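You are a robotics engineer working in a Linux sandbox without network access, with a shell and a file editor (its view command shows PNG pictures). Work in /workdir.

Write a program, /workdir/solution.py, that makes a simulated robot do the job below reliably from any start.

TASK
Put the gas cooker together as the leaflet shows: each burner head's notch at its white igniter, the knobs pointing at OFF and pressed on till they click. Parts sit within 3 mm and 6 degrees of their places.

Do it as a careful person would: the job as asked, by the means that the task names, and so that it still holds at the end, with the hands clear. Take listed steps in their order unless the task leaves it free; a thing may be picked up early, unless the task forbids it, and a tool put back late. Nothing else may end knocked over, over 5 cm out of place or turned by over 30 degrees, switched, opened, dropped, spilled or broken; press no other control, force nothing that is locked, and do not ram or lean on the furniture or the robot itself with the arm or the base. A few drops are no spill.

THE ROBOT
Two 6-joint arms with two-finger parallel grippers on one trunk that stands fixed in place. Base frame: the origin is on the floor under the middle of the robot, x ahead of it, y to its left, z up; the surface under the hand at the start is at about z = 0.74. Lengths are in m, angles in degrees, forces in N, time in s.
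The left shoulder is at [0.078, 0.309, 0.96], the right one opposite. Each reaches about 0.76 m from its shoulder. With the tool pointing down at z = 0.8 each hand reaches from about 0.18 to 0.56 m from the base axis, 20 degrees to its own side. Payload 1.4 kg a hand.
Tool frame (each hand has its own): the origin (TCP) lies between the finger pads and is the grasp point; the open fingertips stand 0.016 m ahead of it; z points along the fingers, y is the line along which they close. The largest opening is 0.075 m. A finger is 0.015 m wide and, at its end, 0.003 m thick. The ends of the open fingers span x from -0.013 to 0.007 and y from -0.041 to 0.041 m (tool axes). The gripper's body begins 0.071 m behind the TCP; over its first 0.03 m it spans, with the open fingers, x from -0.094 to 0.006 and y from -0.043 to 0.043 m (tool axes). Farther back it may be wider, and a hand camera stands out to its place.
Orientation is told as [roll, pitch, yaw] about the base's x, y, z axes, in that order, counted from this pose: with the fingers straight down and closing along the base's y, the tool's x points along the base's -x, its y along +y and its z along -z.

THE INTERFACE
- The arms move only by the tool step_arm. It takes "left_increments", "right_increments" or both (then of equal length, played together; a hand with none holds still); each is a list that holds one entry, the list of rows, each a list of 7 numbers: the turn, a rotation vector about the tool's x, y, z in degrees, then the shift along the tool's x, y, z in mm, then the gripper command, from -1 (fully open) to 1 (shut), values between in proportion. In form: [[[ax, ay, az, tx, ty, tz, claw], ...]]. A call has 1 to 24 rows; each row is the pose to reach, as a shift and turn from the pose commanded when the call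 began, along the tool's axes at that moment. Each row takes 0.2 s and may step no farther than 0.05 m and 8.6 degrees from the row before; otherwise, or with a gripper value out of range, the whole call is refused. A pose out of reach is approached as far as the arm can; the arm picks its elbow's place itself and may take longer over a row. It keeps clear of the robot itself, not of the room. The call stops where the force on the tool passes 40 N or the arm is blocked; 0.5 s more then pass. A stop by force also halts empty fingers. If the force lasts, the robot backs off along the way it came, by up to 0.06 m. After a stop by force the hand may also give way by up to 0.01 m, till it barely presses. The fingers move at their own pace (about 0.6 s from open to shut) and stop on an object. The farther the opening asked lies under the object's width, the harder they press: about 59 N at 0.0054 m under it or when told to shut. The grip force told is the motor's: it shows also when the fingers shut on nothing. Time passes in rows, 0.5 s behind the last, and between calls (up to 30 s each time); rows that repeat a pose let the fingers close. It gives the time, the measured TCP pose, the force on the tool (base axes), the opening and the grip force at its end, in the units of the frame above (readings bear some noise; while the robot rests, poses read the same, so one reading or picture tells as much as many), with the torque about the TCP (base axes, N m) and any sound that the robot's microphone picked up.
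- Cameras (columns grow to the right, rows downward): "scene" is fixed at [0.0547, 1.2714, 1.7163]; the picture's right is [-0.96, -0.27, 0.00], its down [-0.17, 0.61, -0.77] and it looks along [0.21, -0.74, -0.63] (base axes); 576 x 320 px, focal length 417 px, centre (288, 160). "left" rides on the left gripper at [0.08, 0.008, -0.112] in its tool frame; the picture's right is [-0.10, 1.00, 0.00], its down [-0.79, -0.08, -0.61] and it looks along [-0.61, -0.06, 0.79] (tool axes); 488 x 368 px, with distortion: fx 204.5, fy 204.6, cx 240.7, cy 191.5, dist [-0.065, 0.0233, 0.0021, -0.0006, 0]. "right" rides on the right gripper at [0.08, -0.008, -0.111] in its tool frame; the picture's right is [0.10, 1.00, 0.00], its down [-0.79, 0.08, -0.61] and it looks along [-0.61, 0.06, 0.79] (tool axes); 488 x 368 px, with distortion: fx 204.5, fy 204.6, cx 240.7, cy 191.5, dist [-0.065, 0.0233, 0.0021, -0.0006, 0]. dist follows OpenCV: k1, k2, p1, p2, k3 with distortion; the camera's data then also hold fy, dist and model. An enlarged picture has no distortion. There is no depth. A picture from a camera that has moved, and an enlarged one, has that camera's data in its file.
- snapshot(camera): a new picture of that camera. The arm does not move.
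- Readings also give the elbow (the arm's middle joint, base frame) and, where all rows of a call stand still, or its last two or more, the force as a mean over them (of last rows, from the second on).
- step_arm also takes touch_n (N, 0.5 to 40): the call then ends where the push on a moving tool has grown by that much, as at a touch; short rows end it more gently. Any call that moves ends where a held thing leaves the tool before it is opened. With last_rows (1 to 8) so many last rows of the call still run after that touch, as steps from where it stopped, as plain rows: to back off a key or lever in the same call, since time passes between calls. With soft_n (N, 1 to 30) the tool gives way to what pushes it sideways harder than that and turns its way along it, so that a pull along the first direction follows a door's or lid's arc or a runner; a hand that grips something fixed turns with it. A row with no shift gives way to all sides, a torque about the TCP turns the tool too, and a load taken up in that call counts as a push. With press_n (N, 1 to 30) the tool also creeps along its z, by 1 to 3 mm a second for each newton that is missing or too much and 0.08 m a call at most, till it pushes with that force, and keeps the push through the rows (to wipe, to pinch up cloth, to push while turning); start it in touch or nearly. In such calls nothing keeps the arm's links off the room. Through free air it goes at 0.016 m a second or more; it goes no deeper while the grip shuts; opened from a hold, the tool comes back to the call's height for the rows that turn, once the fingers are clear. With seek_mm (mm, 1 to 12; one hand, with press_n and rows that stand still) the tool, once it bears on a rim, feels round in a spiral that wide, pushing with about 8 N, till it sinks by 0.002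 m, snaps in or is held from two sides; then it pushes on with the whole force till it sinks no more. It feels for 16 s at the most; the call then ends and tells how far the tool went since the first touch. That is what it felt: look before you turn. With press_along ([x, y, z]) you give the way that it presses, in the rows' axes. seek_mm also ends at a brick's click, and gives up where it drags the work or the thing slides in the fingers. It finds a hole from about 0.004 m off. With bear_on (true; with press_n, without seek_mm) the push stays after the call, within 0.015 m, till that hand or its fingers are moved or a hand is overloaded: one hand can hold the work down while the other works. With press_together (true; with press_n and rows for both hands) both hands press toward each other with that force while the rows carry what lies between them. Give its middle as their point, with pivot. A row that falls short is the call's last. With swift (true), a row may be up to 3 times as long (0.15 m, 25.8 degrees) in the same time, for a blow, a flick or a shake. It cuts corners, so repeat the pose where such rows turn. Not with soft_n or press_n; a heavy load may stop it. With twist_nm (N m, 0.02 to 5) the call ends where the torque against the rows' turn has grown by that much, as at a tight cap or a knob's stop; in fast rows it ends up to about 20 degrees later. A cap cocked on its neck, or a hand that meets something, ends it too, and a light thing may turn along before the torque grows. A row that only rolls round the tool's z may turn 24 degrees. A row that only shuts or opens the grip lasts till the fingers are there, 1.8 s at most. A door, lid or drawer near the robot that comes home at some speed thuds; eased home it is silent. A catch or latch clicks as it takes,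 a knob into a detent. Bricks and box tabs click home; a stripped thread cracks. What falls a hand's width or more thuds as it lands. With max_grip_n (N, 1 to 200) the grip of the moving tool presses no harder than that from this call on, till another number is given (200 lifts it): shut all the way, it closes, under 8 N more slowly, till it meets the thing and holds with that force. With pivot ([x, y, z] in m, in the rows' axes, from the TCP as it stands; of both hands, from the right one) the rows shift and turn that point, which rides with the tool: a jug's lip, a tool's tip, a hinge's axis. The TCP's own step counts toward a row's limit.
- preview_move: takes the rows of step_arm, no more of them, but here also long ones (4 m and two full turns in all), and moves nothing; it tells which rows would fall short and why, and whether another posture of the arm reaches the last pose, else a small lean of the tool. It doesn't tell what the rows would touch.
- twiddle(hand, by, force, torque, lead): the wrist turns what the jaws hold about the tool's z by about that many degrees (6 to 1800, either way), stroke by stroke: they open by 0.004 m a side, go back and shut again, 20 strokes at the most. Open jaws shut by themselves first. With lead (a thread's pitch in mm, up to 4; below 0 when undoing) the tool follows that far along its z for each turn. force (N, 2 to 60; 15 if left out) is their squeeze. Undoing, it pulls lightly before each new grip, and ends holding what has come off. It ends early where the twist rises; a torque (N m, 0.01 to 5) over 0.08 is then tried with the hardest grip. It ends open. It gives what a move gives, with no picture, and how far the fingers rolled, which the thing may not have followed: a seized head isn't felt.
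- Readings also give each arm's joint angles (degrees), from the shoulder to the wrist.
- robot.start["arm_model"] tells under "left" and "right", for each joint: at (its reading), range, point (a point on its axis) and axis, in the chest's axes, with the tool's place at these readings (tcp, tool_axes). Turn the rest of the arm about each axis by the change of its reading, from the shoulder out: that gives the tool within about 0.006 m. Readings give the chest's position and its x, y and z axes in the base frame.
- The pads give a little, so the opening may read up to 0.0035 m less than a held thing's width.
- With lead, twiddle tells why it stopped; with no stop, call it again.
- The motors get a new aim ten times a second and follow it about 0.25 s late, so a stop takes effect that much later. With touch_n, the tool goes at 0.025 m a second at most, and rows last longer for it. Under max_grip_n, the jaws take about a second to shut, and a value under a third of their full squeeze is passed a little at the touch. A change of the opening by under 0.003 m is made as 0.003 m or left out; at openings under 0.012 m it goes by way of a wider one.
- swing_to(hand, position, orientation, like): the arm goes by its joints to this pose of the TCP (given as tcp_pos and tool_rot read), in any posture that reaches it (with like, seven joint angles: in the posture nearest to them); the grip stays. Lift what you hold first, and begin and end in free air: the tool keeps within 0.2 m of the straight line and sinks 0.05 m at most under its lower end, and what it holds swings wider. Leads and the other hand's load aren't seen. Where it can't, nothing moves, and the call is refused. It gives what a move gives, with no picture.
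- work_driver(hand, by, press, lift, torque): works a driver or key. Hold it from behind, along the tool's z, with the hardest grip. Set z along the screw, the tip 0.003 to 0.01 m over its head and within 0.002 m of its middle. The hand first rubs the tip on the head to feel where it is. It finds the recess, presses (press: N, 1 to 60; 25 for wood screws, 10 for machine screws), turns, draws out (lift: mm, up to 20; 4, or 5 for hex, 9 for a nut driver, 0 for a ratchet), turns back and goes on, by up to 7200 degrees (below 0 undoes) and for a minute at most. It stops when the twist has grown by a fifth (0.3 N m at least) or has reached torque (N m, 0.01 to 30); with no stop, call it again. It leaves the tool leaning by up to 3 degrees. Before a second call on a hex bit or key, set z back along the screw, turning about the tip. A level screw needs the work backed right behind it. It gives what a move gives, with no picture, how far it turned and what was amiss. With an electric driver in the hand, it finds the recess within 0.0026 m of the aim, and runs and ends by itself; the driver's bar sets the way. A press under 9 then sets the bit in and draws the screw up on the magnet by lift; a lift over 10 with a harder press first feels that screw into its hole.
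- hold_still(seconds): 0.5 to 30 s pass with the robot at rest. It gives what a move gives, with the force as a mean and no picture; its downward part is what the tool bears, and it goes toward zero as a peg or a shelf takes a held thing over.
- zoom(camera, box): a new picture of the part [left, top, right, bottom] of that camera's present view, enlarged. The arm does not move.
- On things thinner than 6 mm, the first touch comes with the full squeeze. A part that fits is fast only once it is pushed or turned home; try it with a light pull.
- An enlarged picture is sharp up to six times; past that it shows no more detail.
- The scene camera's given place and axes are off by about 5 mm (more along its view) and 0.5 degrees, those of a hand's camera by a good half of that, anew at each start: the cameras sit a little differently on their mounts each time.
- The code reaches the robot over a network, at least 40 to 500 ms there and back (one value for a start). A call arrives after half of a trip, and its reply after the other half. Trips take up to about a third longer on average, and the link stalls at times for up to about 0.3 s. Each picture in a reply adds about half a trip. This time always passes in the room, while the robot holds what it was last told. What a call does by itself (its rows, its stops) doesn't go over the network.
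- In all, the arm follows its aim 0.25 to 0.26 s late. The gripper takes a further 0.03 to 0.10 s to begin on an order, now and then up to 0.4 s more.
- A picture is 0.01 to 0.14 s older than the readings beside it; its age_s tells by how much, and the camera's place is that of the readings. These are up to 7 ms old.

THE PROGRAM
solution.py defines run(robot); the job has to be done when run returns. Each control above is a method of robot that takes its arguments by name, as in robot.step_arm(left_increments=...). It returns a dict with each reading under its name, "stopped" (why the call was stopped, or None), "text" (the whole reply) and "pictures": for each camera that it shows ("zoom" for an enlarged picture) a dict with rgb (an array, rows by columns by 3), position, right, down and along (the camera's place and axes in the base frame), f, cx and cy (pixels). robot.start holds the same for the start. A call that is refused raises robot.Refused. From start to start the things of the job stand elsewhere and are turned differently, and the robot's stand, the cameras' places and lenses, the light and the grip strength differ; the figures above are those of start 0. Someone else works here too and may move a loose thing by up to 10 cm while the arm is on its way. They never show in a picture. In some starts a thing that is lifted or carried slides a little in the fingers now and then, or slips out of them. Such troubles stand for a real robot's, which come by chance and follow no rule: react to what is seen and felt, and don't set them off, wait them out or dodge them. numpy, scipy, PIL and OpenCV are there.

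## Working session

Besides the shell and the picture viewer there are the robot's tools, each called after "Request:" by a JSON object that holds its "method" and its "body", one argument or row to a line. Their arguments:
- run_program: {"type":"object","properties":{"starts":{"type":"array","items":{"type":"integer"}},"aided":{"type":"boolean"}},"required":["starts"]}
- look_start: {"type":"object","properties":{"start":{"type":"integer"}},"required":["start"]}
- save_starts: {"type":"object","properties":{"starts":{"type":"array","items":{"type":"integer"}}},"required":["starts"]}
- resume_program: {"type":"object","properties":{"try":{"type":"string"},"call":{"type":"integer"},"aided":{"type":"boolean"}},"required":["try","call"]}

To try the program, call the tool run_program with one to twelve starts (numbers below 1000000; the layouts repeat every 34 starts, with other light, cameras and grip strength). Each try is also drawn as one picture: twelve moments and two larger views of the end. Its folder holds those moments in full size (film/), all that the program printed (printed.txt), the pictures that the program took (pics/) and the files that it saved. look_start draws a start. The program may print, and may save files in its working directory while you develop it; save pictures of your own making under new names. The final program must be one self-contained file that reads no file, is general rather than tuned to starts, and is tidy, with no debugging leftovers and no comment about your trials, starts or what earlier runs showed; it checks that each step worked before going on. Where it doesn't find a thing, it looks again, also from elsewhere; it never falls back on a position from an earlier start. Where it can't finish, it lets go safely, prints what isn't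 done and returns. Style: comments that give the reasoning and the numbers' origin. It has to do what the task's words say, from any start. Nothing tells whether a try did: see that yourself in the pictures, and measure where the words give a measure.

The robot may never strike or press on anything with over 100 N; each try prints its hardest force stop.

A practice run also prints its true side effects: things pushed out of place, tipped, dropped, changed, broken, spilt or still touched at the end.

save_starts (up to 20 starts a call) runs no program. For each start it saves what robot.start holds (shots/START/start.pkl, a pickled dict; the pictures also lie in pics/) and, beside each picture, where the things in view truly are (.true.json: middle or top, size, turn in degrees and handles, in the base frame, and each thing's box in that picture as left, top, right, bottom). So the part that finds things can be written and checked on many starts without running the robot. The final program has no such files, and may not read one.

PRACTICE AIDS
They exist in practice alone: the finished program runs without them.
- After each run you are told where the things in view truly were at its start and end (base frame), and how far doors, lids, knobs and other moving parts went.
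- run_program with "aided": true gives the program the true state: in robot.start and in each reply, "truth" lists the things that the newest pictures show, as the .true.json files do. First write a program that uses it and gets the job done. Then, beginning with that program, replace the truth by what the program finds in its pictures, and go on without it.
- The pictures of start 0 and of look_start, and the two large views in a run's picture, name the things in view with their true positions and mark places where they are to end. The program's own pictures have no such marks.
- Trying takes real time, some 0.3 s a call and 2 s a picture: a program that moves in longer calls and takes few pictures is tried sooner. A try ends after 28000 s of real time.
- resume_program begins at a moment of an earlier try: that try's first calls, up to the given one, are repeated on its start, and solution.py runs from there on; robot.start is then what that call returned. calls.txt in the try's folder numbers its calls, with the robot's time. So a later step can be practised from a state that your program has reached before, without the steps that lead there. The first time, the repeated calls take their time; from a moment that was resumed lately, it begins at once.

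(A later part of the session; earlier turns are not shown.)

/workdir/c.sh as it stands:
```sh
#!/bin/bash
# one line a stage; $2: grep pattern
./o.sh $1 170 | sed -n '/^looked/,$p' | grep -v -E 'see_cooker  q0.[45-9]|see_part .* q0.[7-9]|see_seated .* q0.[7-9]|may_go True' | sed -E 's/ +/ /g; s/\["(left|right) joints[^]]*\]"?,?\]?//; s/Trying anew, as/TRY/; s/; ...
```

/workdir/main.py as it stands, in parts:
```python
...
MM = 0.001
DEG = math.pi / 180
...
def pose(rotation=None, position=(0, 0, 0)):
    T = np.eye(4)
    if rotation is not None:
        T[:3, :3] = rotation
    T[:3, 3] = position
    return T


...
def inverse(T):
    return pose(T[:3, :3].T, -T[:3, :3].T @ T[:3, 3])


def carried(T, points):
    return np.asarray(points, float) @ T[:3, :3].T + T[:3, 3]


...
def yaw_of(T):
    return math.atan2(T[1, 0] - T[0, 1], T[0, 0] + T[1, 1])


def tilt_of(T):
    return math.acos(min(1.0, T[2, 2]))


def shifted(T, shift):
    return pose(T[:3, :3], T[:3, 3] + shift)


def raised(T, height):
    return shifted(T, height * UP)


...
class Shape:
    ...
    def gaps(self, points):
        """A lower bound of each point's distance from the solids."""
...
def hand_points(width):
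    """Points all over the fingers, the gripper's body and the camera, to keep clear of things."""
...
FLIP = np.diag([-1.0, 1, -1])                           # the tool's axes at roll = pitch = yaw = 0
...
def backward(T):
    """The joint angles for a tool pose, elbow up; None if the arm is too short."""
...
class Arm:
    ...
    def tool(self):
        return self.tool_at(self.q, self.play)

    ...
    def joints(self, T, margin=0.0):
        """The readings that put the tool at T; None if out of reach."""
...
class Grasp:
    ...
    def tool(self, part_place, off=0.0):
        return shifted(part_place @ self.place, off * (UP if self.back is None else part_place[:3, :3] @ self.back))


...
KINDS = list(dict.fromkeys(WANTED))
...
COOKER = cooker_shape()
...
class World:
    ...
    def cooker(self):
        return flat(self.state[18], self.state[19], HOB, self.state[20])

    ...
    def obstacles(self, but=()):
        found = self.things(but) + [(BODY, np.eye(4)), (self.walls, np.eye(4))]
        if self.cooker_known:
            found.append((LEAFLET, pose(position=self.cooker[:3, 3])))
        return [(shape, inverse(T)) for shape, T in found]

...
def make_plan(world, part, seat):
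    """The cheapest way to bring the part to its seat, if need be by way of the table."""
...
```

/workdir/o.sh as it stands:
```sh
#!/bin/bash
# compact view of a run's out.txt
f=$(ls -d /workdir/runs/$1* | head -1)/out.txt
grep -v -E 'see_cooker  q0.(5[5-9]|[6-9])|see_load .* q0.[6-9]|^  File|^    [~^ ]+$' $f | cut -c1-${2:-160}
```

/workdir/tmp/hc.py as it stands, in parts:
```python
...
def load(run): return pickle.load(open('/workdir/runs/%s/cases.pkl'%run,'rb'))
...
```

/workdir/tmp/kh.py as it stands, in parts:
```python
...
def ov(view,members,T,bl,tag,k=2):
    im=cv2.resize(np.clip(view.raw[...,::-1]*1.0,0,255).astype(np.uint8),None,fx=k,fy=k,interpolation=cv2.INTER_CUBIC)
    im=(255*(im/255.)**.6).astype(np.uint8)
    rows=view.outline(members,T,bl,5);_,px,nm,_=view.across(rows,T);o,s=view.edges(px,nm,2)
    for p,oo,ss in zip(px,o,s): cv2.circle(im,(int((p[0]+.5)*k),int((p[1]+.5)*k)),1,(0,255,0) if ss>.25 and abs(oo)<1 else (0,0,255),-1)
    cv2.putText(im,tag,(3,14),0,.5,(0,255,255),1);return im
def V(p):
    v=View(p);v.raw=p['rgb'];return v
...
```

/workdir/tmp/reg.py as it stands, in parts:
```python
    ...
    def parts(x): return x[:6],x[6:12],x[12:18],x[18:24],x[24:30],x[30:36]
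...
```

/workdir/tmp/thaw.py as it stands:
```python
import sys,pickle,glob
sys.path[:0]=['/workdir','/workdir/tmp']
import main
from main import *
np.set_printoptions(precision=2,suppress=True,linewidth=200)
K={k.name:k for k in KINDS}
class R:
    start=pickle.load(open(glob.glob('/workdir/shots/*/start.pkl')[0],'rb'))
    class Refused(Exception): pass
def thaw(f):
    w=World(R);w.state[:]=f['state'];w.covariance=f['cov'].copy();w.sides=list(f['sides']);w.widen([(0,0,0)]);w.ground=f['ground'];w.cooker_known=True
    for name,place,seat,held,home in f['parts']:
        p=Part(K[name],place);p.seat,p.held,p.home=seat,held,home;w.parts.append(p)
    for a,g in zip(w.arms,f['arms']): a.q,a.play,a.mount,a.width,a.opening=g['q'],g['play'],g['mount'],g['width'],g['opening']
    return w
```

View /workdir/tmp/m.png

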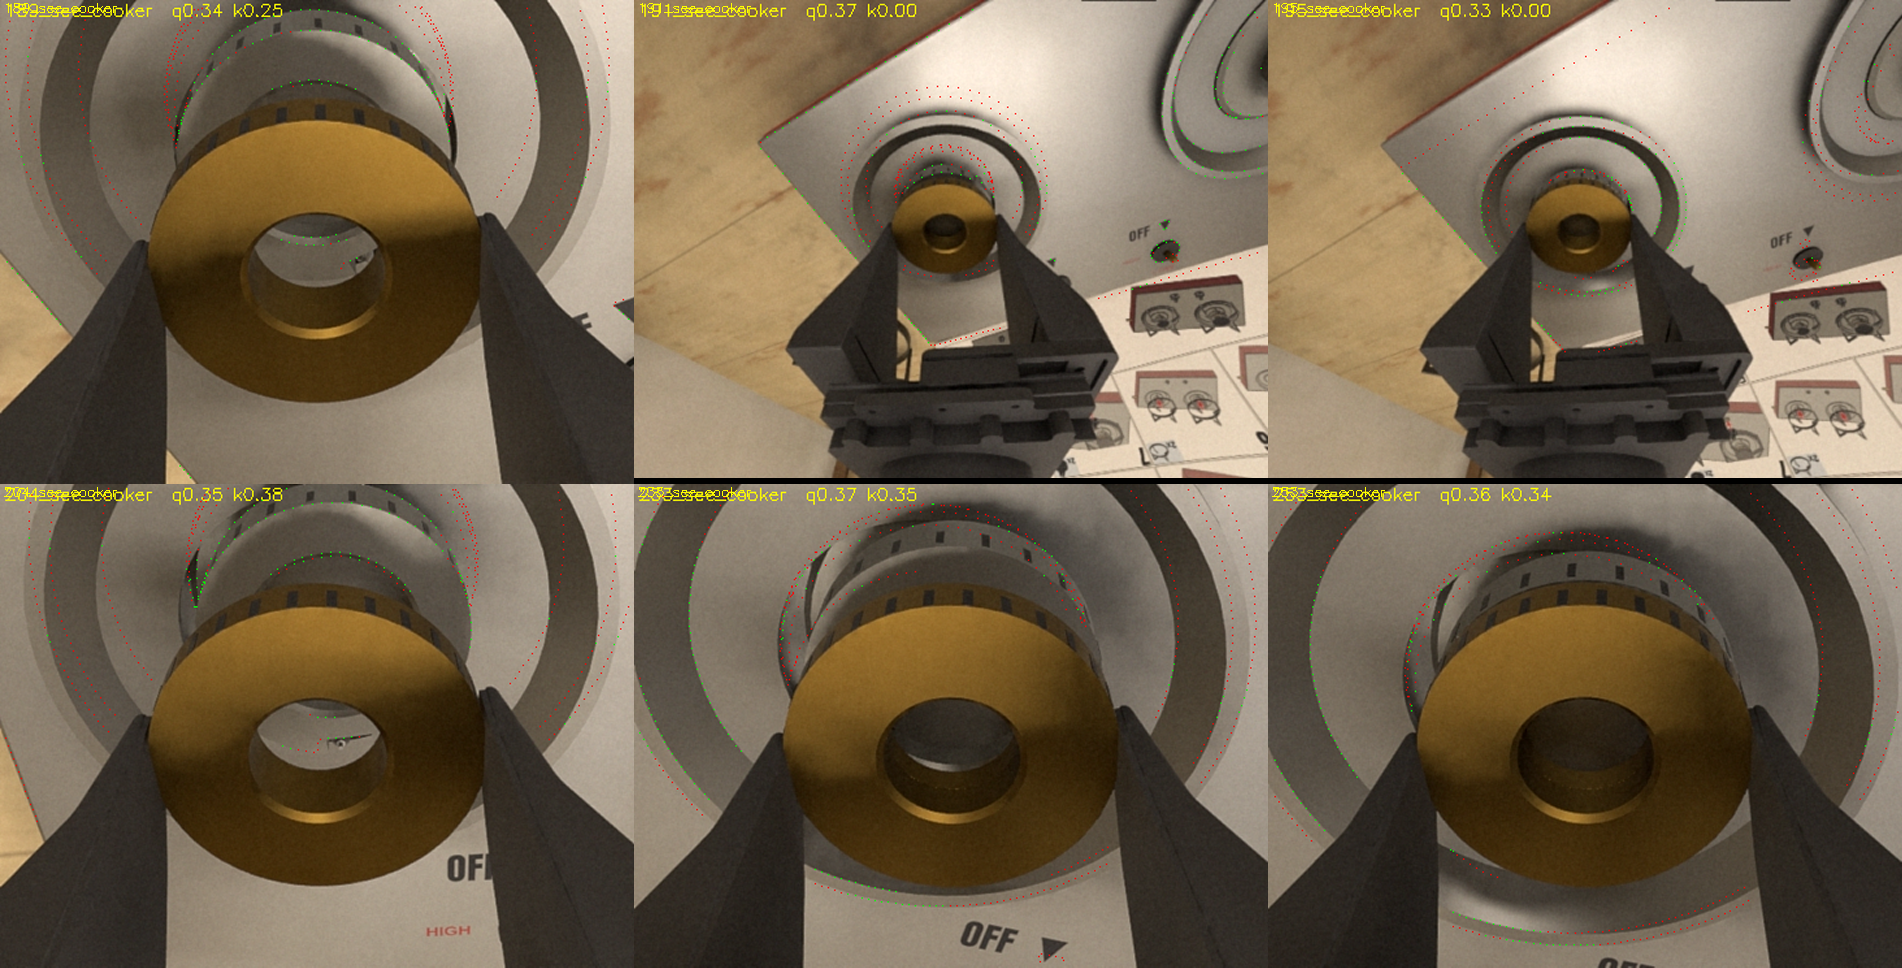

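```bash
cd /workdir && cat > tmp/t1.py <<'EOF'
from kh import *
np.set_printoptions(precision=2,suppress=True,linewidth=200)
L={l['n']:l for l in pickle.load(open('runs/029_start12/log.pkl','rb'))}
l=L[191]
for s,T in l['members']: print(len(s.arcs),T[:3,3]/MM,yaw_of(T)/DEG,tilt_of(T)/DEG)
ims=[]
for n in (150,191):
    while L[n]['who']!='see_cooker' or L[n]['pics'][0].get('dist') is None: n-=1
    l=L[n];ims.append(ov(V(l['pics'][0]),l['members'],l['place'],l['blockers'],str(n)))
cv2.imwrite('tmp/m.png',np.hstack(ims))
EOF
PYTHONPATH=$PYTHONPATH:tmp python tmp/t1.py; ./c.sh 029_start12 . 200 | tail -n 12
```

```text
20 [0. 0. 0.] 0.0 0.0
8 [-101.8    38.95    7.7 ] -0.4401558951127332 0.0
5 [102.06  39.87   0.  ] -140.00097130154498 0.0
8 [101.57  39.35   7.7 ] -0.04576286908015997 0.0
5 [-101.98   39.92    0.  ] 29.999628532100445 0.0
large cap left cost 0.8 lean 0 span 58 from [0.34, -0.01, 0.74] t=601 at [0.4 0.2 -0.4|0.2 -0.0 -0.1] held [1.4 0.3 1.1|-0.2 -0.7 -0.1] width 57.7 376_see_cooker q0.38 k0.00 [0.8 -0.2 -0.6|-0.4 -0.2 -
large cap left cost 1.1 lean 1 span 58 from [0.375, 0.17, 0.84] tilt 1 ASIDE t=638 at [0.7 -1.0 0.4|0.1 0.0 -0.3] held [-0.7 1.7 -1.3|0.1 0.2 -0.3] width 57.3 release large cap [0.338, -0.009, 0.742] 
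large cap left cost 0.8 lean 0 span 58 from [0.34, -0.01, 0.74] t=658 at [0.7 -0.5 -0.2|0.0 0.0 -0.1] held [0.0 -0.3 -0.2|-0.5 0.5 -0.1] width 57.3 413_see_cooker q0.39 k0.00 [1.5 7.7 -2.4|0.0 -0.2 12
large cap left cost 0.8 lean 0 span 58 from [0.338, -0.01, 0.74] t=684 at [0.8 0.5 -0.9|0.2 0.1 -0.2] held [-0.1 -0.6 -1.1|-0.4 0.6 -0.2] width 57.3 425_see_cooker q0.36 k0.00 [0.4 0.3 0.8|-0.2 -0.0 0
pan support left cost 0.0 lean 0 span 3 from [0.439, 0.612, 0.74] t=708 at [1.1 1.1 0.6|-0.4 0.2 0.1] held [-0.5 1.7 1.9|0.8 0.4 0.0] width 3.7 [-0.9 -1.4 62.3|0.1 -0.3 0.4] [-0.3 0.4 19.6|0.0 -0.2 -0
pan support right cost 0.4 lean 24 span 3 from [0.568, -0.065, 0.74] t=739 at [0.8 -1.3 1.0|0.1 0.1 -0.1] lag [ 0. -2.7 -0.96 -0.11 -0.19 0.5 ] q [ 22.4 47.3 78.9 31.5 -8.6 -19.8] held [0.3 0.2 3.2|0.
pan support left cost 0.9 lean 34 span 3 from [0.561, -0.065, 0.74] t=846 560_see_part pan support q0.68 k0.64 [0.6 1.8 0.9|-0.7 0.2 0.5] at [-1.0 0.5 0.1|0.1 -0.1 -0.0] held [-0.2 0.7 0.6|-0.5 0.2 -0
knob left cost 1.3 lean 0 span 34 from [0.246, 0.323, 0.74] t=889 at [0.1 0.6 0.1|0.3 -0.3 0.1] held [1.1 -0.7 0.4|0.0 -0.3 -0.5] width 32.9 [-0.3 0.7 34.5|0.3 0.6 -0.2] [0.5 0.5 13.9|0.6 0.3 0.1] [0.
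knob left cost 3.4 lean 12 span 34 from [0.217, 0.249, 0.74] t=929 !! 938.3 None ["left hand out of reach, approached as far as the arm can: row 1 (row 1: the arm would meet the robot's body; short by
knob left cost 3.8 lean 12 span 11 from [0.214, 0.246, 0.74] via [0.28 0.55] t=938 at [1.1 -0.3 -2.3|-0.0 0.2 0.0] held [0.1 2.4 -2.5|-0.2 -0.7 -0.1] width 11.1 release knob [0.279, 0.55, 0.741] lean 
knob left cost 0.5 lean 12 span 11 from [0.28, 0.55, 0.74] t=969 at [1.2 0.3 0.7|0.2 0.1 0.0] held [0.1 -0.6 1.9|0.5 -0.1 0.1] width 11.1 [0.4 -1.2 36.7|0.1 0.1 -0.3] [1.6 0.3 16.9|0.1 -0.1 0.1] [1.1 
INSPECT t=1030 SEATED large cap [-0.7 0.8 0.0|-0.0 -0.2 0.1] 657_see_seated pan support q0.67 k0.69 [0.1 0.8 0.4|0.3 0.4 -0.0] SEATED pan support [0.2 0.7 0.0|0.3 0.4 -0.0] 660_see_seated pan support 
```

View /workdir/tmp/m.png

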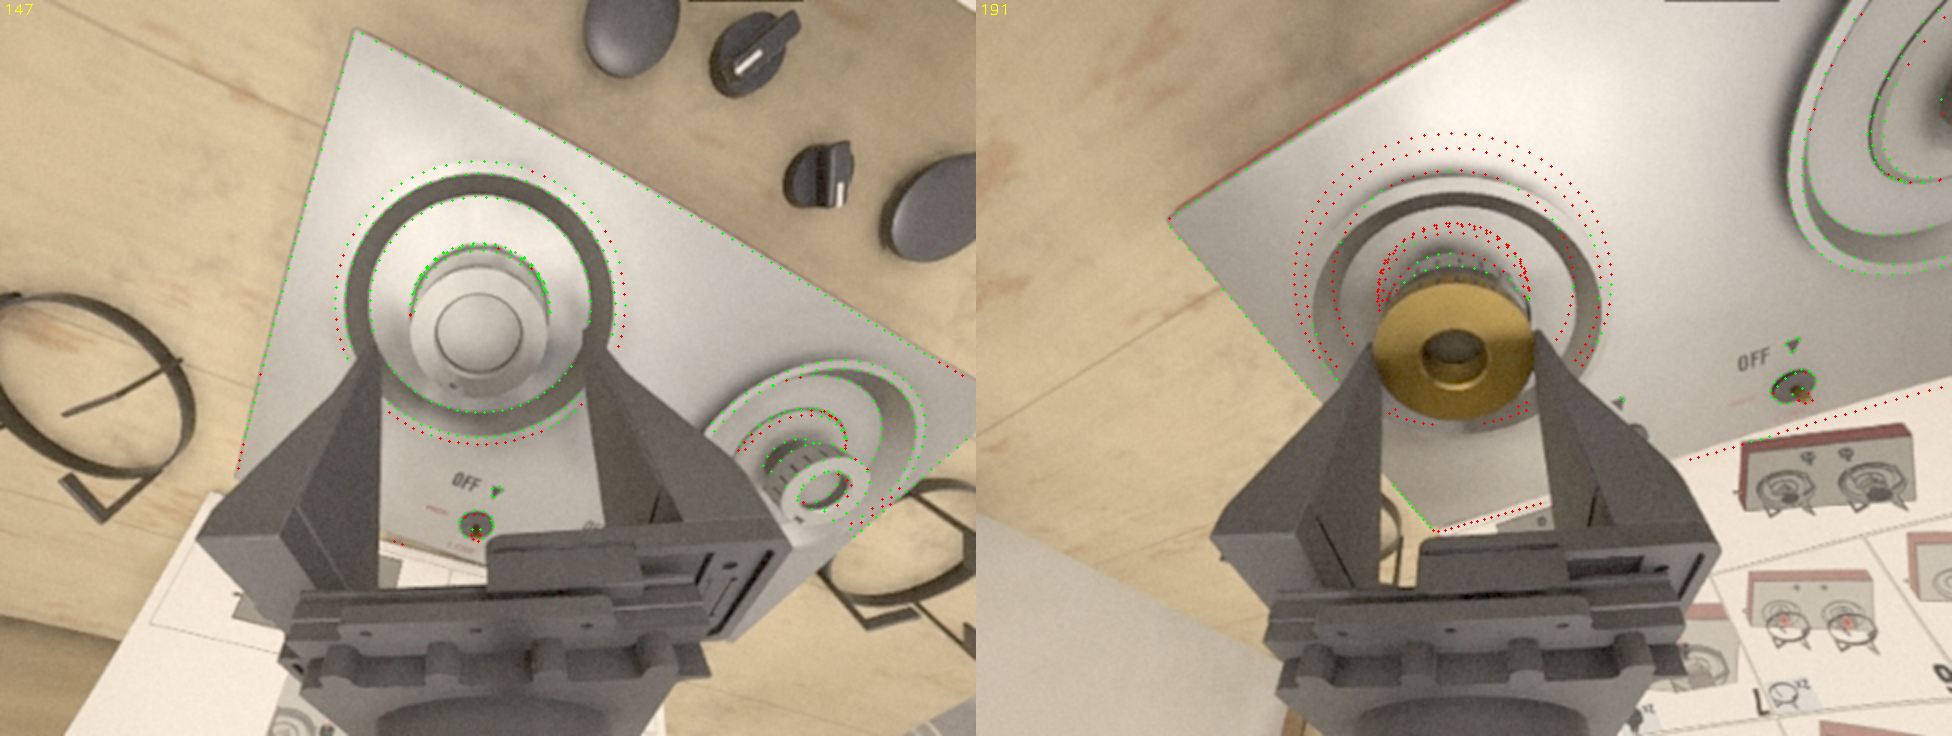

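```bash
cd /workdir && cat > tmp/t2.py <<'EOF'
from thaw import *
P=pickle.load(open('runs/029_start12/plans.pkl','rb'))
for i in (4,6,7):
    w=thaw(P[i]['world']);part=w.parts[P[i]['part']];p=make_plan(w,part,P[i]['seat']);T=p.grasp.tool(part.place);H=hand_points(p.grasp.opening)
    print(part.kind.name,p.cost,'heading',yaw_of(T@pose(FLIP))/DEG,'z',T[:3,2],'x',T[:3,0])
    pts=carried(T,H)
    for s,b in w.obstacles(but=[part]):
        g=s.gaps(carried(b,pts))
        if g.min()<.02: print('   ',[k.name for k in KINDS if k.shape is s] or ['COOKER' if s is COOKER else 'BODY'],inverse(b)[:3,3],'gap %.1f'%(g.min()/MM),H[g.argmin()]/MM)
EOF
PYTHONPATH=$PYTHONPATH:tmp python tmp/t2.py; ls runs/029_start12/ov | sed -n '/^15[0-9]\|^16[0-9]\|^18[0-8]/p' | tr '\n' ' '; grep -n -E "^(1[4-7][0-9]) " runs/029_start12/calls.txt | head -3; head -3 runs/029_start12/calls.txt; ls runs/029_start12/film
```

```text
flame ring 3.334147354131604 heading 10.00295264601413 z [-0.2  -0.04 -0.98] x [-0.96 -0.17  0.21]
    ['small cap'] [0.23 0.19 0.74] gap 10.3 [-16.    40.45   2.25]
    ['tray'] [0.39 0.17 0.8 ] gap 7.0 [-94.  43. -71.]
    ['COOKER'] [0.43 0.27 0.8 ] gap 5.2 [-66.5  -35.   -58.25]
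    ['BODY'] [0. 0. 0.] gap 18.0 [  91.  -23. -105.]
flame ring 9.826075276381696 heading -70.09540464150282 z [-0.07  0.2  -0.98] x [-0.33  0.92  0.21]
    ['small cap'] [0.23 0.19 0.74] gap 15.5 [ 6.5 35.  16. ]
    ['COOKER'] [0.43 0.27 0.8 ] gap 2.9 [-58.   59.4 -54. ]
    ['BODY'] [0. 0. 0.] gap 1.3 [  8.3 -65.  -71. ]
flame ring 10.47278147575731 heading 9.876757805802937 z [-0.23 -0.03 -0.97] x [-0.96 -0.17  0.23]
    ['small cap'] [0.23 0.19 0.74] gap 1.2 [-11.    35.     9.12]
    ['tray'] [0.39 0.17 0.8 ] gap 0.7 [-94.   0. -71.]
    ['COOKER'] [0.43 0.27 0.8 ] gap 1.7 [-66.5  -60.8  -58.25]
    ['BODY'] [0. 0. 0.] gap 18.7 [  91.  -23. -105.]
150_see_part.png 151_see_part.png 152_see_part.png 153_look_for_new.png 154_look_for_new.png 155_look_for_new.png 156_look_for_new.png 157_look_for_new.png 158_look_for_new.png 159_look_for_new.png 160_look_for_new.png 161_look_for_new.png 162_look_for_new.png 163_look_for_new.png 164_look_for_new.png 165_look_for_new.png 166_look_for_new.png 167_identify.png 168_identify.png 169_identify.png 180_see_part.png 181_see_part.png 182_see_part.png 183_see_part.png 184_see_part.png 185_see_load.png 186_see_load.png 187_see_cooker.png 188_see_cooker.png 140:140 163.4 s step_arm
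141:141 164.3 s step_arm
142:142 165.2 s step_arm
1 0.8 s swing_to
2 1.8 s step_arm
3 1.9 s snapshot
00_0s.png
01_27s.png
02_79s.png
03_117s.png
04_172s.png
05_242s.png
06_374s.png
07_514s.png
08_635s.png
09_744s.png
10_920s.png
11_1040s.png
```

View /workdir/runs/029_start12/film.png

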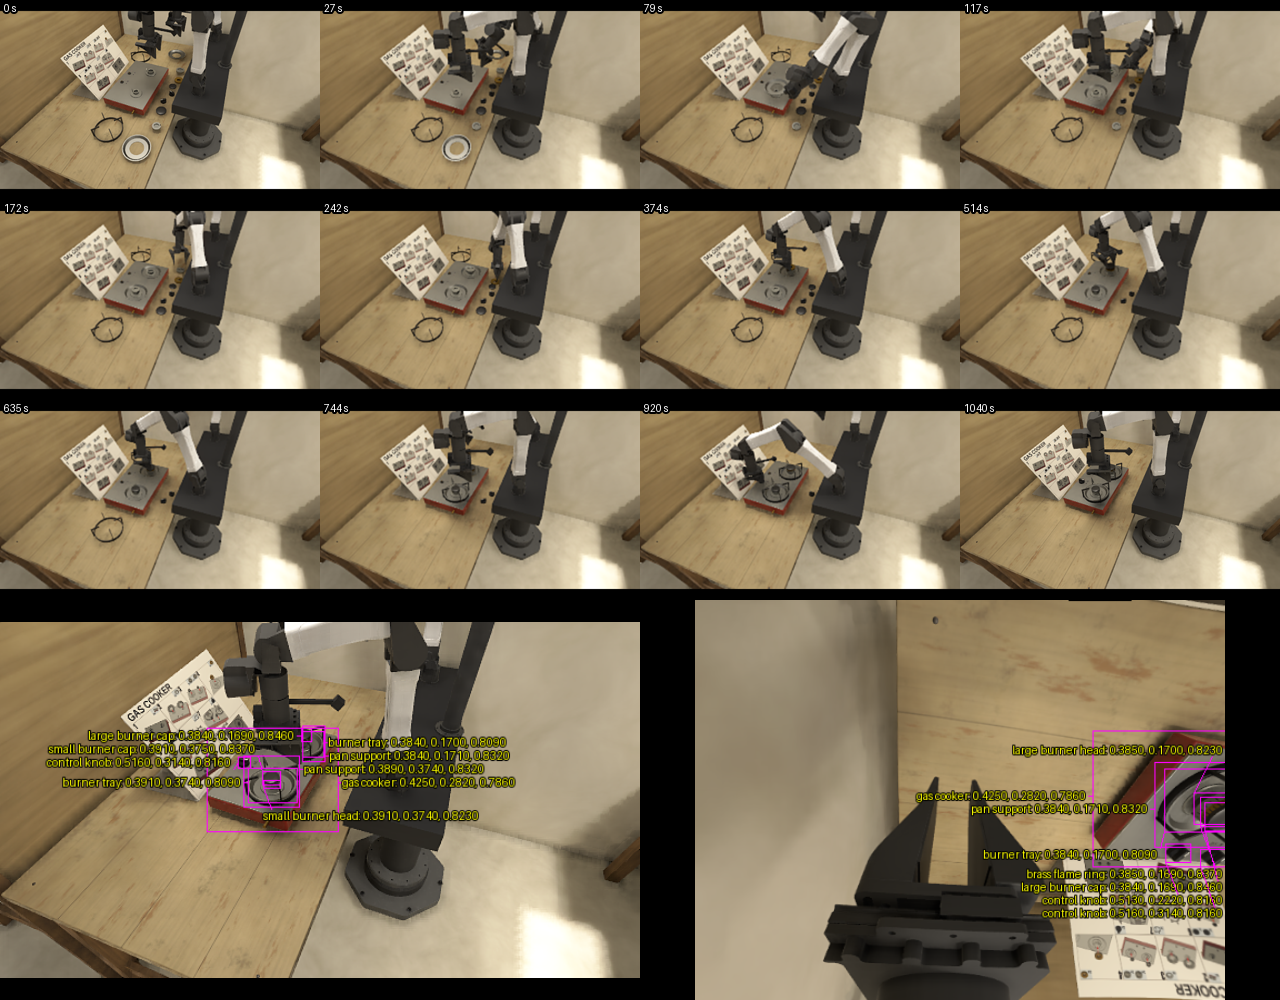

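```bash
cd /workdir && cat > tmp/t3.py <<'EOF'
from thaw import *
P=pickle.load(open('runs/029_start8/plans.pkl','rb'));M=pickle.load(open('runs/029_start8/moves.pkl','rb'))
w=thaw(P[-1]['world']);part=w.parts[P[-1]['part']];p=make_plan(w,part,P[-1]['seat']);a=p.arm
print(a.name,a.joints(p.grasp.tool(part.place))/DEG,a.joints(p.grasp.tool(w.cooker@p.seat))/DEG)
for m in M[-8:]: print(m['arm'],m['load'],m['q']/DEG)
T=p.grasp.tool(part.place)
for z in np.arange(0,.3,.03):
    q=backward(shifted(raised(T,z),-a.foot-a.error[6:]));print(round(z,2),None if q is None else (q-a.error[:6])/DEG)
EOF
PYTHONPATH=$PYTHONPATH:tmp python tmp/t3.py; ./c.sh 029_start23 'TRY|!!' 1100; ./c.sh 029_start3 . 420 | tail -n 7
```

```text
right [ 34.89  49.4  102.74  66.58  21.44  63.46] [ 52.58  20.26 137.46 -13.54  17.51 -68.91]
left None [-37.3 -20.1 164.6  -6.5 -13.7  70.6]
left None [23.1  5.  96.8 76.5  0.8 -1.5]
right None [35.8 41.9 98.9 78.7 20.6 64.3]
right None [36.4 49.2 98.4 71.8 21.2 64.8]
right None [ 35.2  49.8 101.5  67.9  21.7  63.7]
right tray [ 35.3  48.  101.8  69.9  21.7  63.8]
right None [36.3 50.4 98.5 71.9 21.1 64.8]
right None [-6.8  4.8 97.8 79.7  0.1  0.1]
0.0 [ 34.89  49.4  102.74  66.58  21.44  63.46]
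0.03 [ 34.89  44.74 102.78  71.2   21.44  63.46]
0.06 [ 34.89  40.48 102.04  76.2   21.44  63.46]
0.09 [ 34.89  36.67 100.53  81.52  21.44  63.46]
0.12 [34.89 33.38 98.24 87.1  21.44 63.46]
0.15 [34.89 30.65 95.15 92.92 21.44 63.46]
0.18 [34.89 28.53 91.25 98.95 21.44 63.46]
0.21 [ 34.89  27.07  86.46 105.19  21.44  63.46]
0.24 [ 34.89  26.32  80.7  111.69  21.44  63.46]
0.27 [ 34.89  26.4   73.78 118.55  21.44  63.46]
tray left cost 0.4 lean 42 span 4 from [0.369, 0.492, 0.74] t=72 at [-3.2 -4.1 -0.5|0.9 -0.5 0.3] !! 86.2 stopped in row 2 (left hand): the force on the tool passed its limit at 40 N (the readings are from after the stop) TRY stopped in row 2 (left hand): the force on the tool passed its limit at 40 N (the readings are from after the stop) release tray [0.376, 0.492, 0.747] tilt 2 lean 44 
small cap left cost 1.0 lean 12 span 46 from [0.239, 0.029, 0.74] t=361 at [0.0 -0.3 0.3|0.0 0.1 -0.0] !! 373.3 stopped in row 2 (left hand): the held thing left the tool TRY stopped in row 2 (left hand): the held thing left the tool release small cap [0.238, 0.027, 0.756] lean 12 
knob left cost 7.3 lean 12 span 11 from [0.185, 0.189, 0.74] via [0.32 0.47] t=484 342_see_part knob q0.00 k0.00 [0.0 0.0 0.0|0.0 0.0 0.0] NOT THERE !! 499.1 stopped in row 3 (left hand): the arm was blocked (arm near the robot's body) 
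knob left cost 1.3 lean 0 span 34 from [0.236, 0.212, 0.74] t=503 at [-0.0 -0.4 0.2|0.1 0.2 0.1] held [-0.4 0.3 0.7|1.2 -0.3 -0.7] width 34.3 [-0.3 -0.1 36.5|0.1 -1.0 0.3] [0.3 -0.8 16.0|-0.4 0.7 0.6] [-0.3 -1.1 7.7|-0.2 0.2 -0.0] press 4 [0.3 -1.2 4.4|-0.4 0.1 0.0] press 4 [0.5 -1.2 4.2|-0.3 -0.1 0.0] [0.2 -0.5 12.9|-0.1 -0.2 0.0] [-0.1 -1.5 4.7|-0.2 0.0 -0.2] press 4 [0.3 -1.3 4.0|0.0 -0.1 -0.2] press 4 [0.5 -1.0 4.1|0.0 -0.1 -0.2] [0.6 -1.0 4.0|0.0 -0.1 -0.1] [0.0 -0.8 12.1|-0.3 -0.2 -0.1] [-0.7 -1.1 13.8|-0.4 -0.0 -0.0] [-0.6 0.9 11.5|0.1 -0.0 0.1] [-0.1 -1.2 10.1|-0.7 -0.2 -0.2] rub [-0.3 -1.0 6.6|-0.3 -0.2 -0.5] press 4 [0.0 -0.9 4.0|-0.1 -0.3 -0.4] press 4 [0.2 -0.9 3.9|-0.2 -0.3 -0.3] press 16 [0.5 -1.0 4.2|-0.2 -0.5 -0.2] press 24 !! 586.7 None 'heard: snap', 'stops so far: 2, the hardest at 40 N'] SEATED knob [0.2 0.0 0.0|0.4 -0.4 0.2]
knob left cost 1.2 lean 12 span 34 from [0.246, 0.153, 0.74] t=592 at [-0.1 -0.1 1.3|0.1 0.4 -0.0] held [1.0 0.6 2.1|-0.1 -1.1 0.1] width 34.5 [1.8 3.2 33.7|0.3 -0.3 -0.5] [-0.1 0.7 18.5|-0.5 0.2 -0.1] [0.0 0.6 7.1|0.2 0.2 -0.1] press 4 [-0.1 0.4 1.2|0.6 -0.1 -0.3] press 16 [-0.4 0.2 1.3|0.3 0.2 -0.3] press 24 !! 630.8 None 'heard: snap', 'stops so far: 2, the hardest at 40 N'] SEATED knob [-0.1 0.1 0.0|-0.1 0.0 -0.5]
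INSPECT t=719 SEATED small head [0.1 0.2 0.0|0.1 -0.0 -0.0] 2349_see_seated flame ring q0.46 k0.00 [-2.6 2.0 7.9|0.1 0.1 -1.4] SEATED flame ring [-0.9 0.5 6.0|0.1 0.1 -1.4] 2352_see_seated flame ring q0.48 k0.00 [-2.8 1.1 7.9|-0.1 0.2 -2.0] SEATED flame ring [-0.6 0.7 5.9|-0.1 0.2 -2.0] 2355_see_seated flame ring q0.45 k0.00 [-1.6 2.5 7.8|-0.1 -0.1 0.6] SEATED flame ring None 2358_see_seated large head q0.25 k0.04 [-
tile left [0.62 0.21 0.8 ] flame_ring:0.27@0.64,0.21,0.81 flame_ring:0.25@0.67,0.26,0.83 flame_ring:0.23@0.62,0.21,0.83 flame_ring:0.22@0.68,0.26,0.81 25 cpu 20 TRUE [' id flame ring [0.64 0.21 0.81] 2389 flame_ring:0.40/0.00/t92 2385 large_cap:0.34/0.00/t0 2386 small_cap:0.28/0.00/t0 -> None id flame ring [0.67 0.26 0.83] 2408 flame_ring:0.61/0.00/t142 2407 flame_ring:0.35/0.00/t42 2406 knob:0.28/0.73/t0 -> None id 
tile left [0.68 0.31 0.74] large_head:0.45@0.60,0.21,0.83 large_head:0.38@0.66,0.18,0.83 large_head:0.30@0.59,0.24,0.83 large_head:0.30@0.67,0.30,0.83 11 cpu 8 TRUE ['l id large head [0.6 0.21 0.83] 2568 large_cap:0.29/0.00/t0 2565 large_head:0.29/0.31/t0 2576 large_head:0.29/0.34/t0 -> None id large head [0.66 0.18 0.83] 2591 large_head:0.20/0.50/t45 2593 large_head:0.19/0.40/t66 2594 large_head:0.18/0.36/t67 -> Non
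tile left [0.48 0.31 0.74] large_head:0.17@0.48,0.34,0.74 large_head:0.16@0.46,0.29,0.81 large_head:0.15@0.51,0.31,0.74 large_head:0.14@0.46,0.29,0.74 4 cpu 6 TRUE ['la id large head [0.48 0.34 0.74] 2783 large_head:0.68/0.82/t90 2780 large_head:0.46/0.71/t111 2782 large_head:0.40/0.52/t89 -> None id large head [0.46 0.29 0.81] 2801 large_head:0.77/0.86/t89 2802 large_head:0.52/0.85/t88 2804 large_head:0.43/0.81/t91 
tile left [0.68 0.03 0.8 ] large_head:0.29@0.74,-0.15,0.74 large_head:0.25@0.80,0.07,0.74 large_head:0.21@0.68,0.10,0.83 large_head:0.20@0.71,0.07,0.83 22 cpu 15 TRUE [ id large head [ 0.74 -0.15 0.74] 2871 large_head:0.74/0.83/t107 2866 knob:0.51/0.43/t0 2868 large_head:0.44/0.81/t40 -> large head [0.766, -0.167, 0.768] tilt 107
large head NO PLAN
Stopped, as neither hand can get at the large head. Not put on: large head, flame ring, large cap, small cap, pan support, pan support, knob, knob real 1475s
```

```bash
cd /workdir && ./c.sh 029_start3 . 330 | head -n 22 | sed -E 's/ (\[[-0-9. ]+\|[-0-9. ]+\] ){2,}/ … /g'; ./c.sh 029_start3 '^INSPECT' 1500 | tail -1 | cut -c420-1500
```

```text
looked t=76
tray left cost 0.3 lean 42 span 4 from [0.401, 0.509, 0.74] t=76 at [-1.2 -1.5 -0.3|0.0 -0.1 -0.2] held [-0.5 0.6 -0.7|-2.0 -0.5 -0.2] width 3.8 … SEATED tray [-0.5 -0.3 0.0|-0.0 -0.2 -0.0]
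tray right cost 0.4 lean 42 span 4 from [0.382, -0.368, 0.74] t=104 at [1.5 -0.8 0.6|0.1 0.5 -0.2] held [1.1 0.9 -0.3|0.5 -0.8 0.1] width 4.6 TEST DROP [0.375, -0.373, 0.902] tilt 6 !! 123.4 None 'heard: thud'] TRY out of reach. release tray [0.375, -0.372, 0.9] tilt 7 lean 40 
tile right [ 0.38 -0.37 0.74] tray:0.60@0.41,-0.33,0.74 1 cpu 12 TRUE ['tray [0.629, 0.217, 0.809] t0', 'tray [0.418, -0.33, 0.747] t0'] id tray [ 0.41 -0.33 0.74] 115 tray:0.92/0.00/t0 118 tray:0.92/0.00/t1 117 tray:0.92/0.00/t1 -> tray [0.41, -0.331, 0.747] tilt 0
tray right cost 0.4 lean 42 span 4 from [0.41, -0.331, 0.74] t=127 at [0.1 -0.5 -0.6|-0.1 -0.2 -0.1] held [-0.3 -0.9 -1.5|-0.0 1.1 0.1] width 4.4 … press 1.5 [-1.0 0.2 1.1|-0.1 0.2 -0.7] SEATED tray [-0.6 -0.1 0.0|0.1 0.1 -0.0]
large head left cost 16.5 lean 48 span 57 from [0.548, -0.17, 0.74] via [0.46 0.39] t=172 at [0.4 0.3 1.3|-0.3 -0.3 -0.1] 143_see_load large head q0.50 k0.01 [6.9 4.6 9.9|0.3 1.4 0.0] held [6.1 4.8 11.0|0.4 1.7 -0.3] width 56.7 144_see_load large head q0.43 k0.66 [-7.3 -4.0 -9.4|-0.2 -0.1 0.3] release large head [0.472, 0.394, 0
large head left cost 1.2 lean 34 span 57 from [0.46, 0.39, 0.74] t=204 at [1.0 1.7 0.4|-0.5 0.2 0.2] held [0.7 0.6 0.9|0.2 0.0 -0.5] width 56.7 … press 4 [0.3 0.9 0.3|0.4 -0.1 -0.1] SEATED large head [0.5 1.0 0.0|0.1 -0.1 
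small head left cost 1.3 lean 42 span 45 from [0.353, 0.366, 0.74] t=237 at [2.4 -0.8 0.1|0.0 0.2 0.1] held [0.6 2.5 2.7|0.4 0.8 0.8] width 44.3 TEST DROP [0.627, 0.121, 0.921] tilt 42 !! 259.5 None 'heard: thud'] TRY test: the held thing left the tool. release small head [0.629, 0.12, 0.938] tilt 44 lean 86 
tile left [0.63 0.12 0.8 ] small_head:0.33@0.64,0.12,0.81 small_head:0.25@0.83,0.12,0.74 small_head:0.24@0.79,0.07,0.74 small_head:0.22@0.68,0.15,0.81 30 cpu 9 TRUE ['s id small head [0.64 0.12 0.81] 192 small_head:0.80/0.86/t41 191 small_head:0.58/0.68/t137 194 small_head:0.34/0.78/t96 -> small head [0.625, 0.126, 0.83] tilt 41
small head left cost 4.5 lean 38 span 45 from [0.616, 0.128, 0.821] tilt 41 ASIDE t=265 198_see_part small head q0.39 k0.65 [1.8 6.6 -1.0|2.8 -5.5 -74.4] NOT THERE 
tile left [0.62 0.12 0.8 ] small_head:0.32@0.64,0.12,0.81 small_head:0.27@0.71,0.11,0.74 small_head:0.22@0.82,0.12,0.74 small_head:0.21@0.80,0.07,0.74 29 cpu 10 TRUE [' id small head [0.64 0.12 0.81] 225 small_head:0.89/0.80/t40 222 small_head:0.82/0.88/t40 221 small_head:0.53/0.59/t136 -> small head [0.64, 0.12, 0.819] tilt 40
small head left cost 6.8 lean 38 span 45 from [0.632, 0.121, 0.809] tilt 40 ASIDE t=285 228_see_part small head q0.63 k0.03 [-0.2 1.0 -0.1|0.8 0.3 4.1] at [0.2 -0.5 -1.0|0.1 0.3 0.0] held [-0.4 1.2 0.2|-0.4 -0.0 -0.2] width 45.8 release small head [0.453, 0.388, 0.746] tilt 24 lean 54 
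tile left [0.45 0.39 0.74] small_head:0.58@0.45,0.39,0.74 small_head:0.19@0.48,0.34,0.74 small_head:0.16@0.46,0.30,0.81 small_head:0.15@0.44,0.42,0.74 4 cpu 4 TRUE ['sm id small head [0.45 0.39 0.74] 253 small_head:0.94/0.86/t0 257 small_head:0.94/0.86/t0 248 small_head:0.93/0.86/t0 -> small head [0.45, 0.389, 0.753] tilt 0
INSPECT t=320 SEATED tray [-0.6 0.0 0.0|0.2 -0.1 -0.0] SEATED large head [-0.1 0.3 0.0|0.2 -0.0 -0.0]
small head left cost 1.2 lean 42 span 45 from [0.45, 0.389, 0.74] t=331 at [-1.2 -0.1 -0.1|0.1 -0.3 0.4] held [-0.1 0.1 0.5|-0.1 0.2 0.3] width 44.3 … p
flame ring left cost 1.9 lean 34 span 57 from [0.406, -0.048, 0.74] t=365 at [0.5 -0.9 -0.2|0.1 0.0 0.1] held [1.2 -1.1 1.6|-0.5 -0.0 0.2] width 56.9 … press 4 [-0.0 -0.5 0.4|0.0 0.1 0.1] SEATED flame ring [0.2 -0
large cap left cost 1.6 lean 34 span 58 from [0.376, 0.241, 0.74] t=396 at [-0.1 -1.3 -0.2|0.3 -0.1 0.1] held [0.2 -0.1 0.9|0.3 -0.3 0.2] width 57.3 TEST DROP [0.614, 0.215, 0.881] tilt 0 TRY test: the held thing left the tool. release large cap [0.621, 0.215, 0.901] tilt 2 lean 35 
tile left [0.62 0.22 0.8 ] large_cap:0.27@0.68,0.16,0.81 large_cap:0.24@0.66,0.16,0.83 large_cap:0.24@0.68,0.26,0.81 large_cap:0.23@0.65,0.26,0.83 15 cpu 5 TRUE ['large id large cap [0.68 0.16 0.81] 335 large_cap:0.50/0.00/t39 334 large_cap:0.26/0.00/t138 333 knob:0.25/0.41/t0 -> None id large cap [0.66 0.16 0.83] 354 large_cap:
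tile left [0.68 0.31 0.74] large_cap:0.48@0.66,0.22,0.83 large_cap:0.48@0.61,0.25,0.83 large_cap:0.37@0.60,0.20,0.83 large_cap:0.34@0.54,0.29,0.83 15 cpu 4 TRUE ['large id large cap [0.66 0.22 0.83] 519 knob:0.57/0.00/t0 520 large_cap:0.20/0.00/t42 518 small_cap:0.19/0.00/t0 -> None id large cap [0.61 0.25 0.83] 543 large_cap:0.
tile left [0.48 0.31 0.74] large_cap:0.20@0.46,0.34,0.74 large_cap:0.17@0.47,0.31,0.83 large_cap:0.16@0.46,0.31,0.81 large_cap:0.15@0.51,0.31,0.74 5 cpu 3 TRUE ['large id large cap [0.46 0.34 0.74] 709 large_cap:0.96/0.00/t89 706 large_cap:0.49/0.00/t66 705 knob:0.22/0.65/t0 -> None id large cap [0.47 0.31 0.83] 725 large_cap:0.
tile left [0.68 0.03 0.8 ] large_cap:0.29@0.87,0.01,0.74 large_cap:0.27@0.72,-0.14,0.74 large_cap:0.25@0.81,0.07,0.74 large_cap:0.22@0.81,-0.08,0.74 33 cpu 7 TRUE ['lar id large cap [0.87 0.01 0.74] 807 large_cap:0.49/0.00/t26 805 large_cap:0.48/0.00/t154 801 knob:0.41/0.84/t0 -> None id large cap [ 0.72 -0.14 0.74] 819 knob:0.6
tile left [0.48 0.03 0.8 ] large_cap:0.17@0.47,-0.14,0.74 1 cpu 4 TRUE ['large cap [0.629, 0.217, 0.846] t0'] id large cap [ 0.47 -0.14 0.74] 990 large_cap:0.55/0.00/t68 987 knob:0.25/0.76/t0 988 large_cap:0.24/0.00/t112 -> None 
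-0.2 1.7 13.2|1.2 -0.5 -1.6] SEATED large head None 2361_see_seated large head q0.24 k0.00 [-0.1 -0.3 0.7|1.6 0.3 0.4] SEATED large head None 2364_see_seated large head q0.24 k0.04 [0.5 -0.1 14.5|0.8 -0.8 0.8] SEATED large head None SEATED tray [-0.2 -0.2 0.0|-0.1 0.1 0.0] 
```

```bash
cd /workdir && ls runs | cut -d_ -f1 | sort | uniq -c | awk '{printf "%s:%s ",$2,$1}'; echo; grep -H -A3 -E '!!.*left the tool' runs/0*/out.txt | grep -E '!!.*left the tool|release' | sed -E 's/runs\///; s/\/out.txt.//; s/ +/ /g; s/the held thing left the tool.*//' | cut -c1-110; grep -l "left the tool" runs/0*/printed.txt | tr '\n' ' '
```

```text
003:1 004:1 005:1 006:1 007:3 008:1 009:1 010:1 011:1 012:1 013:1 014:1 015:1 016:1 017:1 018:1 019:1 020:4 021:12 022:2 023:12 024:1 025:1 026:1 027:1 028:1 029:12 
021_start11 !! 131.1 stopped in row 4 (left hand): 
021_start23 !! 199.2 stopped in row 5 (left hand): 
021_start25 !! 237.5 stopped in row 5 (left hand): 
021_start25 !! 294.9 stopped in row 4 (left hand): 
021_start25 !! 417.3 stopped in row 20 (left hand): 
021_start5 !! 305.9 stopped in row 8 (left hand): 
023_start29 !! 315.5 stopped in row 7 (left hand): 
023_start29 release large head [0.441, -0.067, 0.876] tilt 1 lean 24
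023_start30 !! 383.4 stopped in row 4 (left hand): 
023_start30 release pan support [0.695, 0.517, 0.861] tilt 2 lean 44
023_start5 !! 664.4 stopped in row 4 (left hand): 
023_start5 release knob [0.629, 0.16, 0.892] tilt 1 lean 35
023_start7 !! 123.6 stopped in row 6 (left hand): 
023_start7 release tray [0.375, 0.697, 0.877] tilt 0 lean 43
023_start7 !! 498.2 stopped in row 4 (left hand): 
023_start7 release pan support [0.652, 0.599, 0.817] tilt 3 lean 41
029_start12 !! 222.3 stopped in row 2 (left hand): 
029_start12 release flame ring [0.2, 0.113, 0.742] tilt 1 lean 13
029_start23 !! 373.3 stopped in row 2 (left hand): 
029_start23 release small cap [0.238, 0.027, 0.756] tilt 0 lean 12
runs/021_start11/printed.txt runs/021_start23/printed.txt runs/021_start25/printed.txt runs/021_start5/printed.txt runs/022_start7/printed.txt runs/023_start29/printed.txt runs/023_start30/printed.txt runs/023_start5/printed.txt runs/023_start7/printed.txt runs/029_start23/printed.txt 
```

```bash
cd /workdir && ./c.sh 029_start9 . 300 | sed -E 's/ (\[[-0-9. ]+\|[-0-9. ]+\] ){2,}/ … /g' | grep -E "DROP|ASIDE|NO PLAN|TRY" | sed -E 's/ at \[[^]]*\]//; s/ held \[[^]]*\]//' | cut -c1-230; grep -E -- "-> [a-z]" runs/029_start9/out.txt | sed -E 's/.*->/->/' | tail -n 8; echo; ./c.sh 029_start24 . 400 | tail -n 4
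```

```text
tray left cost 0.3 lean 42 span 4 from [0.318, 0.601, 0.74] t=90 width 4.3 TEST DROP [0.515, 0.25, 0.876] tilt 1 TRY test: the held thing left the tool. release tray [0.522, 0.249, 0.899] tilt 2 lean 44 
tray left cost 0.6 lean 43 span 4 from [0.511, 0.256, 0.805] tilt 5 ASIDE t=118 width 4.3 release tray [0.383, 0.572, 0.74] tilt 1 lean 43
large head left cost 0.5 lean 0 span 57 from [0.3, -0.015, 0.74] t=228 width 56.8 TEST DROP [0.291, -0.014, 0.875] tilt 0 !! 247.7 None 'heard: thud'] TRY test: the held thing left the tool. release large head [0.293, -0.017, 0.89
large cap left cost 0.9 lean 12 span 58 from [0.428, 0.442, 0.74] t=370 width 57.4 TEST DROP [0.506, 0.306, 0.876] tilt 0 TRY test: the held thing left the tool. release large cap [0.508, 0.306, 0.892] tilt 1 lean 13 
large cap left cost 11.0 lean 54 span 58 from [0.508, 0.298, 0.827] tilt 147 ASIDE t=388 width 57.8 release large cap [0.381, 0.437, 0.76] tilt 49 lean 45 
large cap left cost 10.0 lean 34 span 58 from [0.381, 0.445, 0.753] tilt 178 ASIDE t=437 width 57.8 release large cap [0.434, 0.448, 0.768] tilt 90 lean 54 
large cap left cost 4.5 lean 10 span 58 from [0.436, 0.446, 0.766] tilt 90 ASIDE t=466 width 57.4 release large cap [0.375, 0.447, 0.75] tilt 30 lean 50 
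large cap left cost 9.9 lean 42 span 58 from [0.373, 0.447, 0.755] tilt 179 ASIDE t=491 width 57.4 release large cap [0.417, 0.488, 0.767] tilt 77 lean 59 
large cap left cost 10.0 lean 34 span 58 from [0.397, 0.483, 0.752] tilt 178 ASIDE t=523 453_see_part large cap q0.12 k0.00 [-5.4 -4.4 0.8|0.1 5.1 -0.0] NOT THERE 
large cap left cost 10.0 lean 34 span 58 from [0.326, 0.555, 0.754] tilt 178 ASIDE t=539 width 57.8 release large cap [0.355, 0.588, 0.77] tilt 89 lean 54 
large cap left cost 4.5 lean 10 span 58 from [0.355, 0.587, 0.767] tilt 90 ASIDE t=568 width 57.4 lag [-0.05 0.54 -0.68 -2.21 -0.44 -0.37] q [ 43.9 30.7 139.9 -43.4 -0.6 0.7] release large cap [0.356, 0.587, 0.752] tilt 31 lean 49
large cap left cost 9.6 lean 42 span 58 from [0.354, 0.59, 0.757] tilt 179 ASIDE t=594 width 57.4 release large cap [0.317, 0.627, 0.769] tilt 77 lean 58 
large cap left cost 10.2 lean 34 span 58 from [0.297, 0.616, 0.754] tilt 177 ASIDE t=627 width 57.8 release large cap [0.337, 0.568, 0.77] tilt 89 lean 58 
large cap left cost 4.3 lean 18 span 58 from [0.336, 0.566, 0.766] tilt 90 ASIDE t=657 width 57.4 release large cap [0.379, 0.529, 0.746] tilt 18 lean 54 
large cap left cost 9.6 lean 42 span 58 from [0.379, 0.531, 0.757] tilt 179 ASIDE t=683 width 57.4 lag [-0.22 0.65 0.23 -2.48 -0.51 -0.05] q [ 37.8 23.3 154.6 -59.6 5.6 4.2] release large cap [0.375, 0.528, 0.767] tilt 77 lean 59 
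large cap left cost 9.9 lean 46 span 58 from [0.355, 0.517, 0.753] tilt 177 ASIDE t=716 width 57.4 release large cap [0.319, 0.478, 0.77] tilt 84 lean 48 
small cap left cost 1.3 lean 24 span 46 from [0.246, 0.078, 0.74] t=773 width 45.5 TEST DROP [0.366, 0.021, 0.89] tilt 50 TRY test: the held thing left the tool. release small cap [0.368, 0.019, 0.91] tilt 52 lean 75 
small cap right cost 9.9 lean 54 span 46 from [0.397, -0.012, 0.815] tilt 177 ASIDE t=796 716_see_load small cap q0.53 k0.00 [2.4 -3.4 0.2|0.6 0.8 -0.0] width 45.5 release small cap [0.347, -0.133, 0.763] tilt 78 lean 45 
knob left cost 0.3 lean 0 span 11 from [0.267, 0.283, 0.74] t=966 width 11.2 TEST DROP [0.309, 0.238, 0.863] tilt 47 !! 986.0 None 'heard: thud'] TRY out of reach. release knob [0.308, 0.237, 0.864] tilt 48 lean 47 
knob left cost 0.6 lean 6 span 34 from [0.29, 0.118, 0.748] tilt 20 ASIDE t=1051 NOT THERE
knob left cost 0.8 lean 0 span 11 from [0.291, 0.118, 0.74] t=1057 width 11.2 TEST DROP [0.382, 0.096, 0.841] tilt 0 TRY test: the held thing left the tool. release knob [0.382, 0.096, 0.854] lean 1 
knob NO PLAN
-> large cap [0.379, 0.531, 0.75] tilt 179
-> large cap [0.355, 0.517, 0.746] tilt 177
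-> large cap [0.316, 0.513, 0.747] tilt 0
-> small cap [0.397, -0.012, 0.808] tilt 177
-> small cap [0.371, -0.152, 0.747] tilt 0
-> knob [0.267, 0.13, 0.75] tilt 0
-> knob [0.293, 0.117, 0.758] tilt 20
-> knob [0.724, 0.023, 0.762] tilt 131

small head left cost 0.4 lean 24 span 45 from [0.339, 0.525, 0.74] t=335 at [0.6 0.8 0.4|-0.1 0.3 0.0] held [0.3 0.5 1.6|0.7 -0.7 0.6] width 44.7 TEST DROP [0.576, 0.216, 0.864] tilt 0 TRY test: the held thing left the tool. release small head [0.577, 0.216, 0.874] lean 23 
tile left [0.58 0.22 0.8 ] small_head:0.31@0.61,0.24,0.81 small_head:0.25@0.75,0.34,0.74 small_head:0.24@0.74,0.17,0.74 small_head:0.24@0.59,0.24,0.83 17 cpu 8 TRUE ['s id small head [0.61 0.24 0.81] 256 small_head:0.67/0.61/t159 260 small_head:0.42/0.56/t20 254 small_cap:0.27/0.00/t0 -> small head [0.606, 0.24, 0.826] tilt 159
small head NO PLAN
Stopped, as neither hand can get at the small head. Not put on: small head, flame ring, large cap, small cap, pan support, pan support, knob, knob real 544s
```

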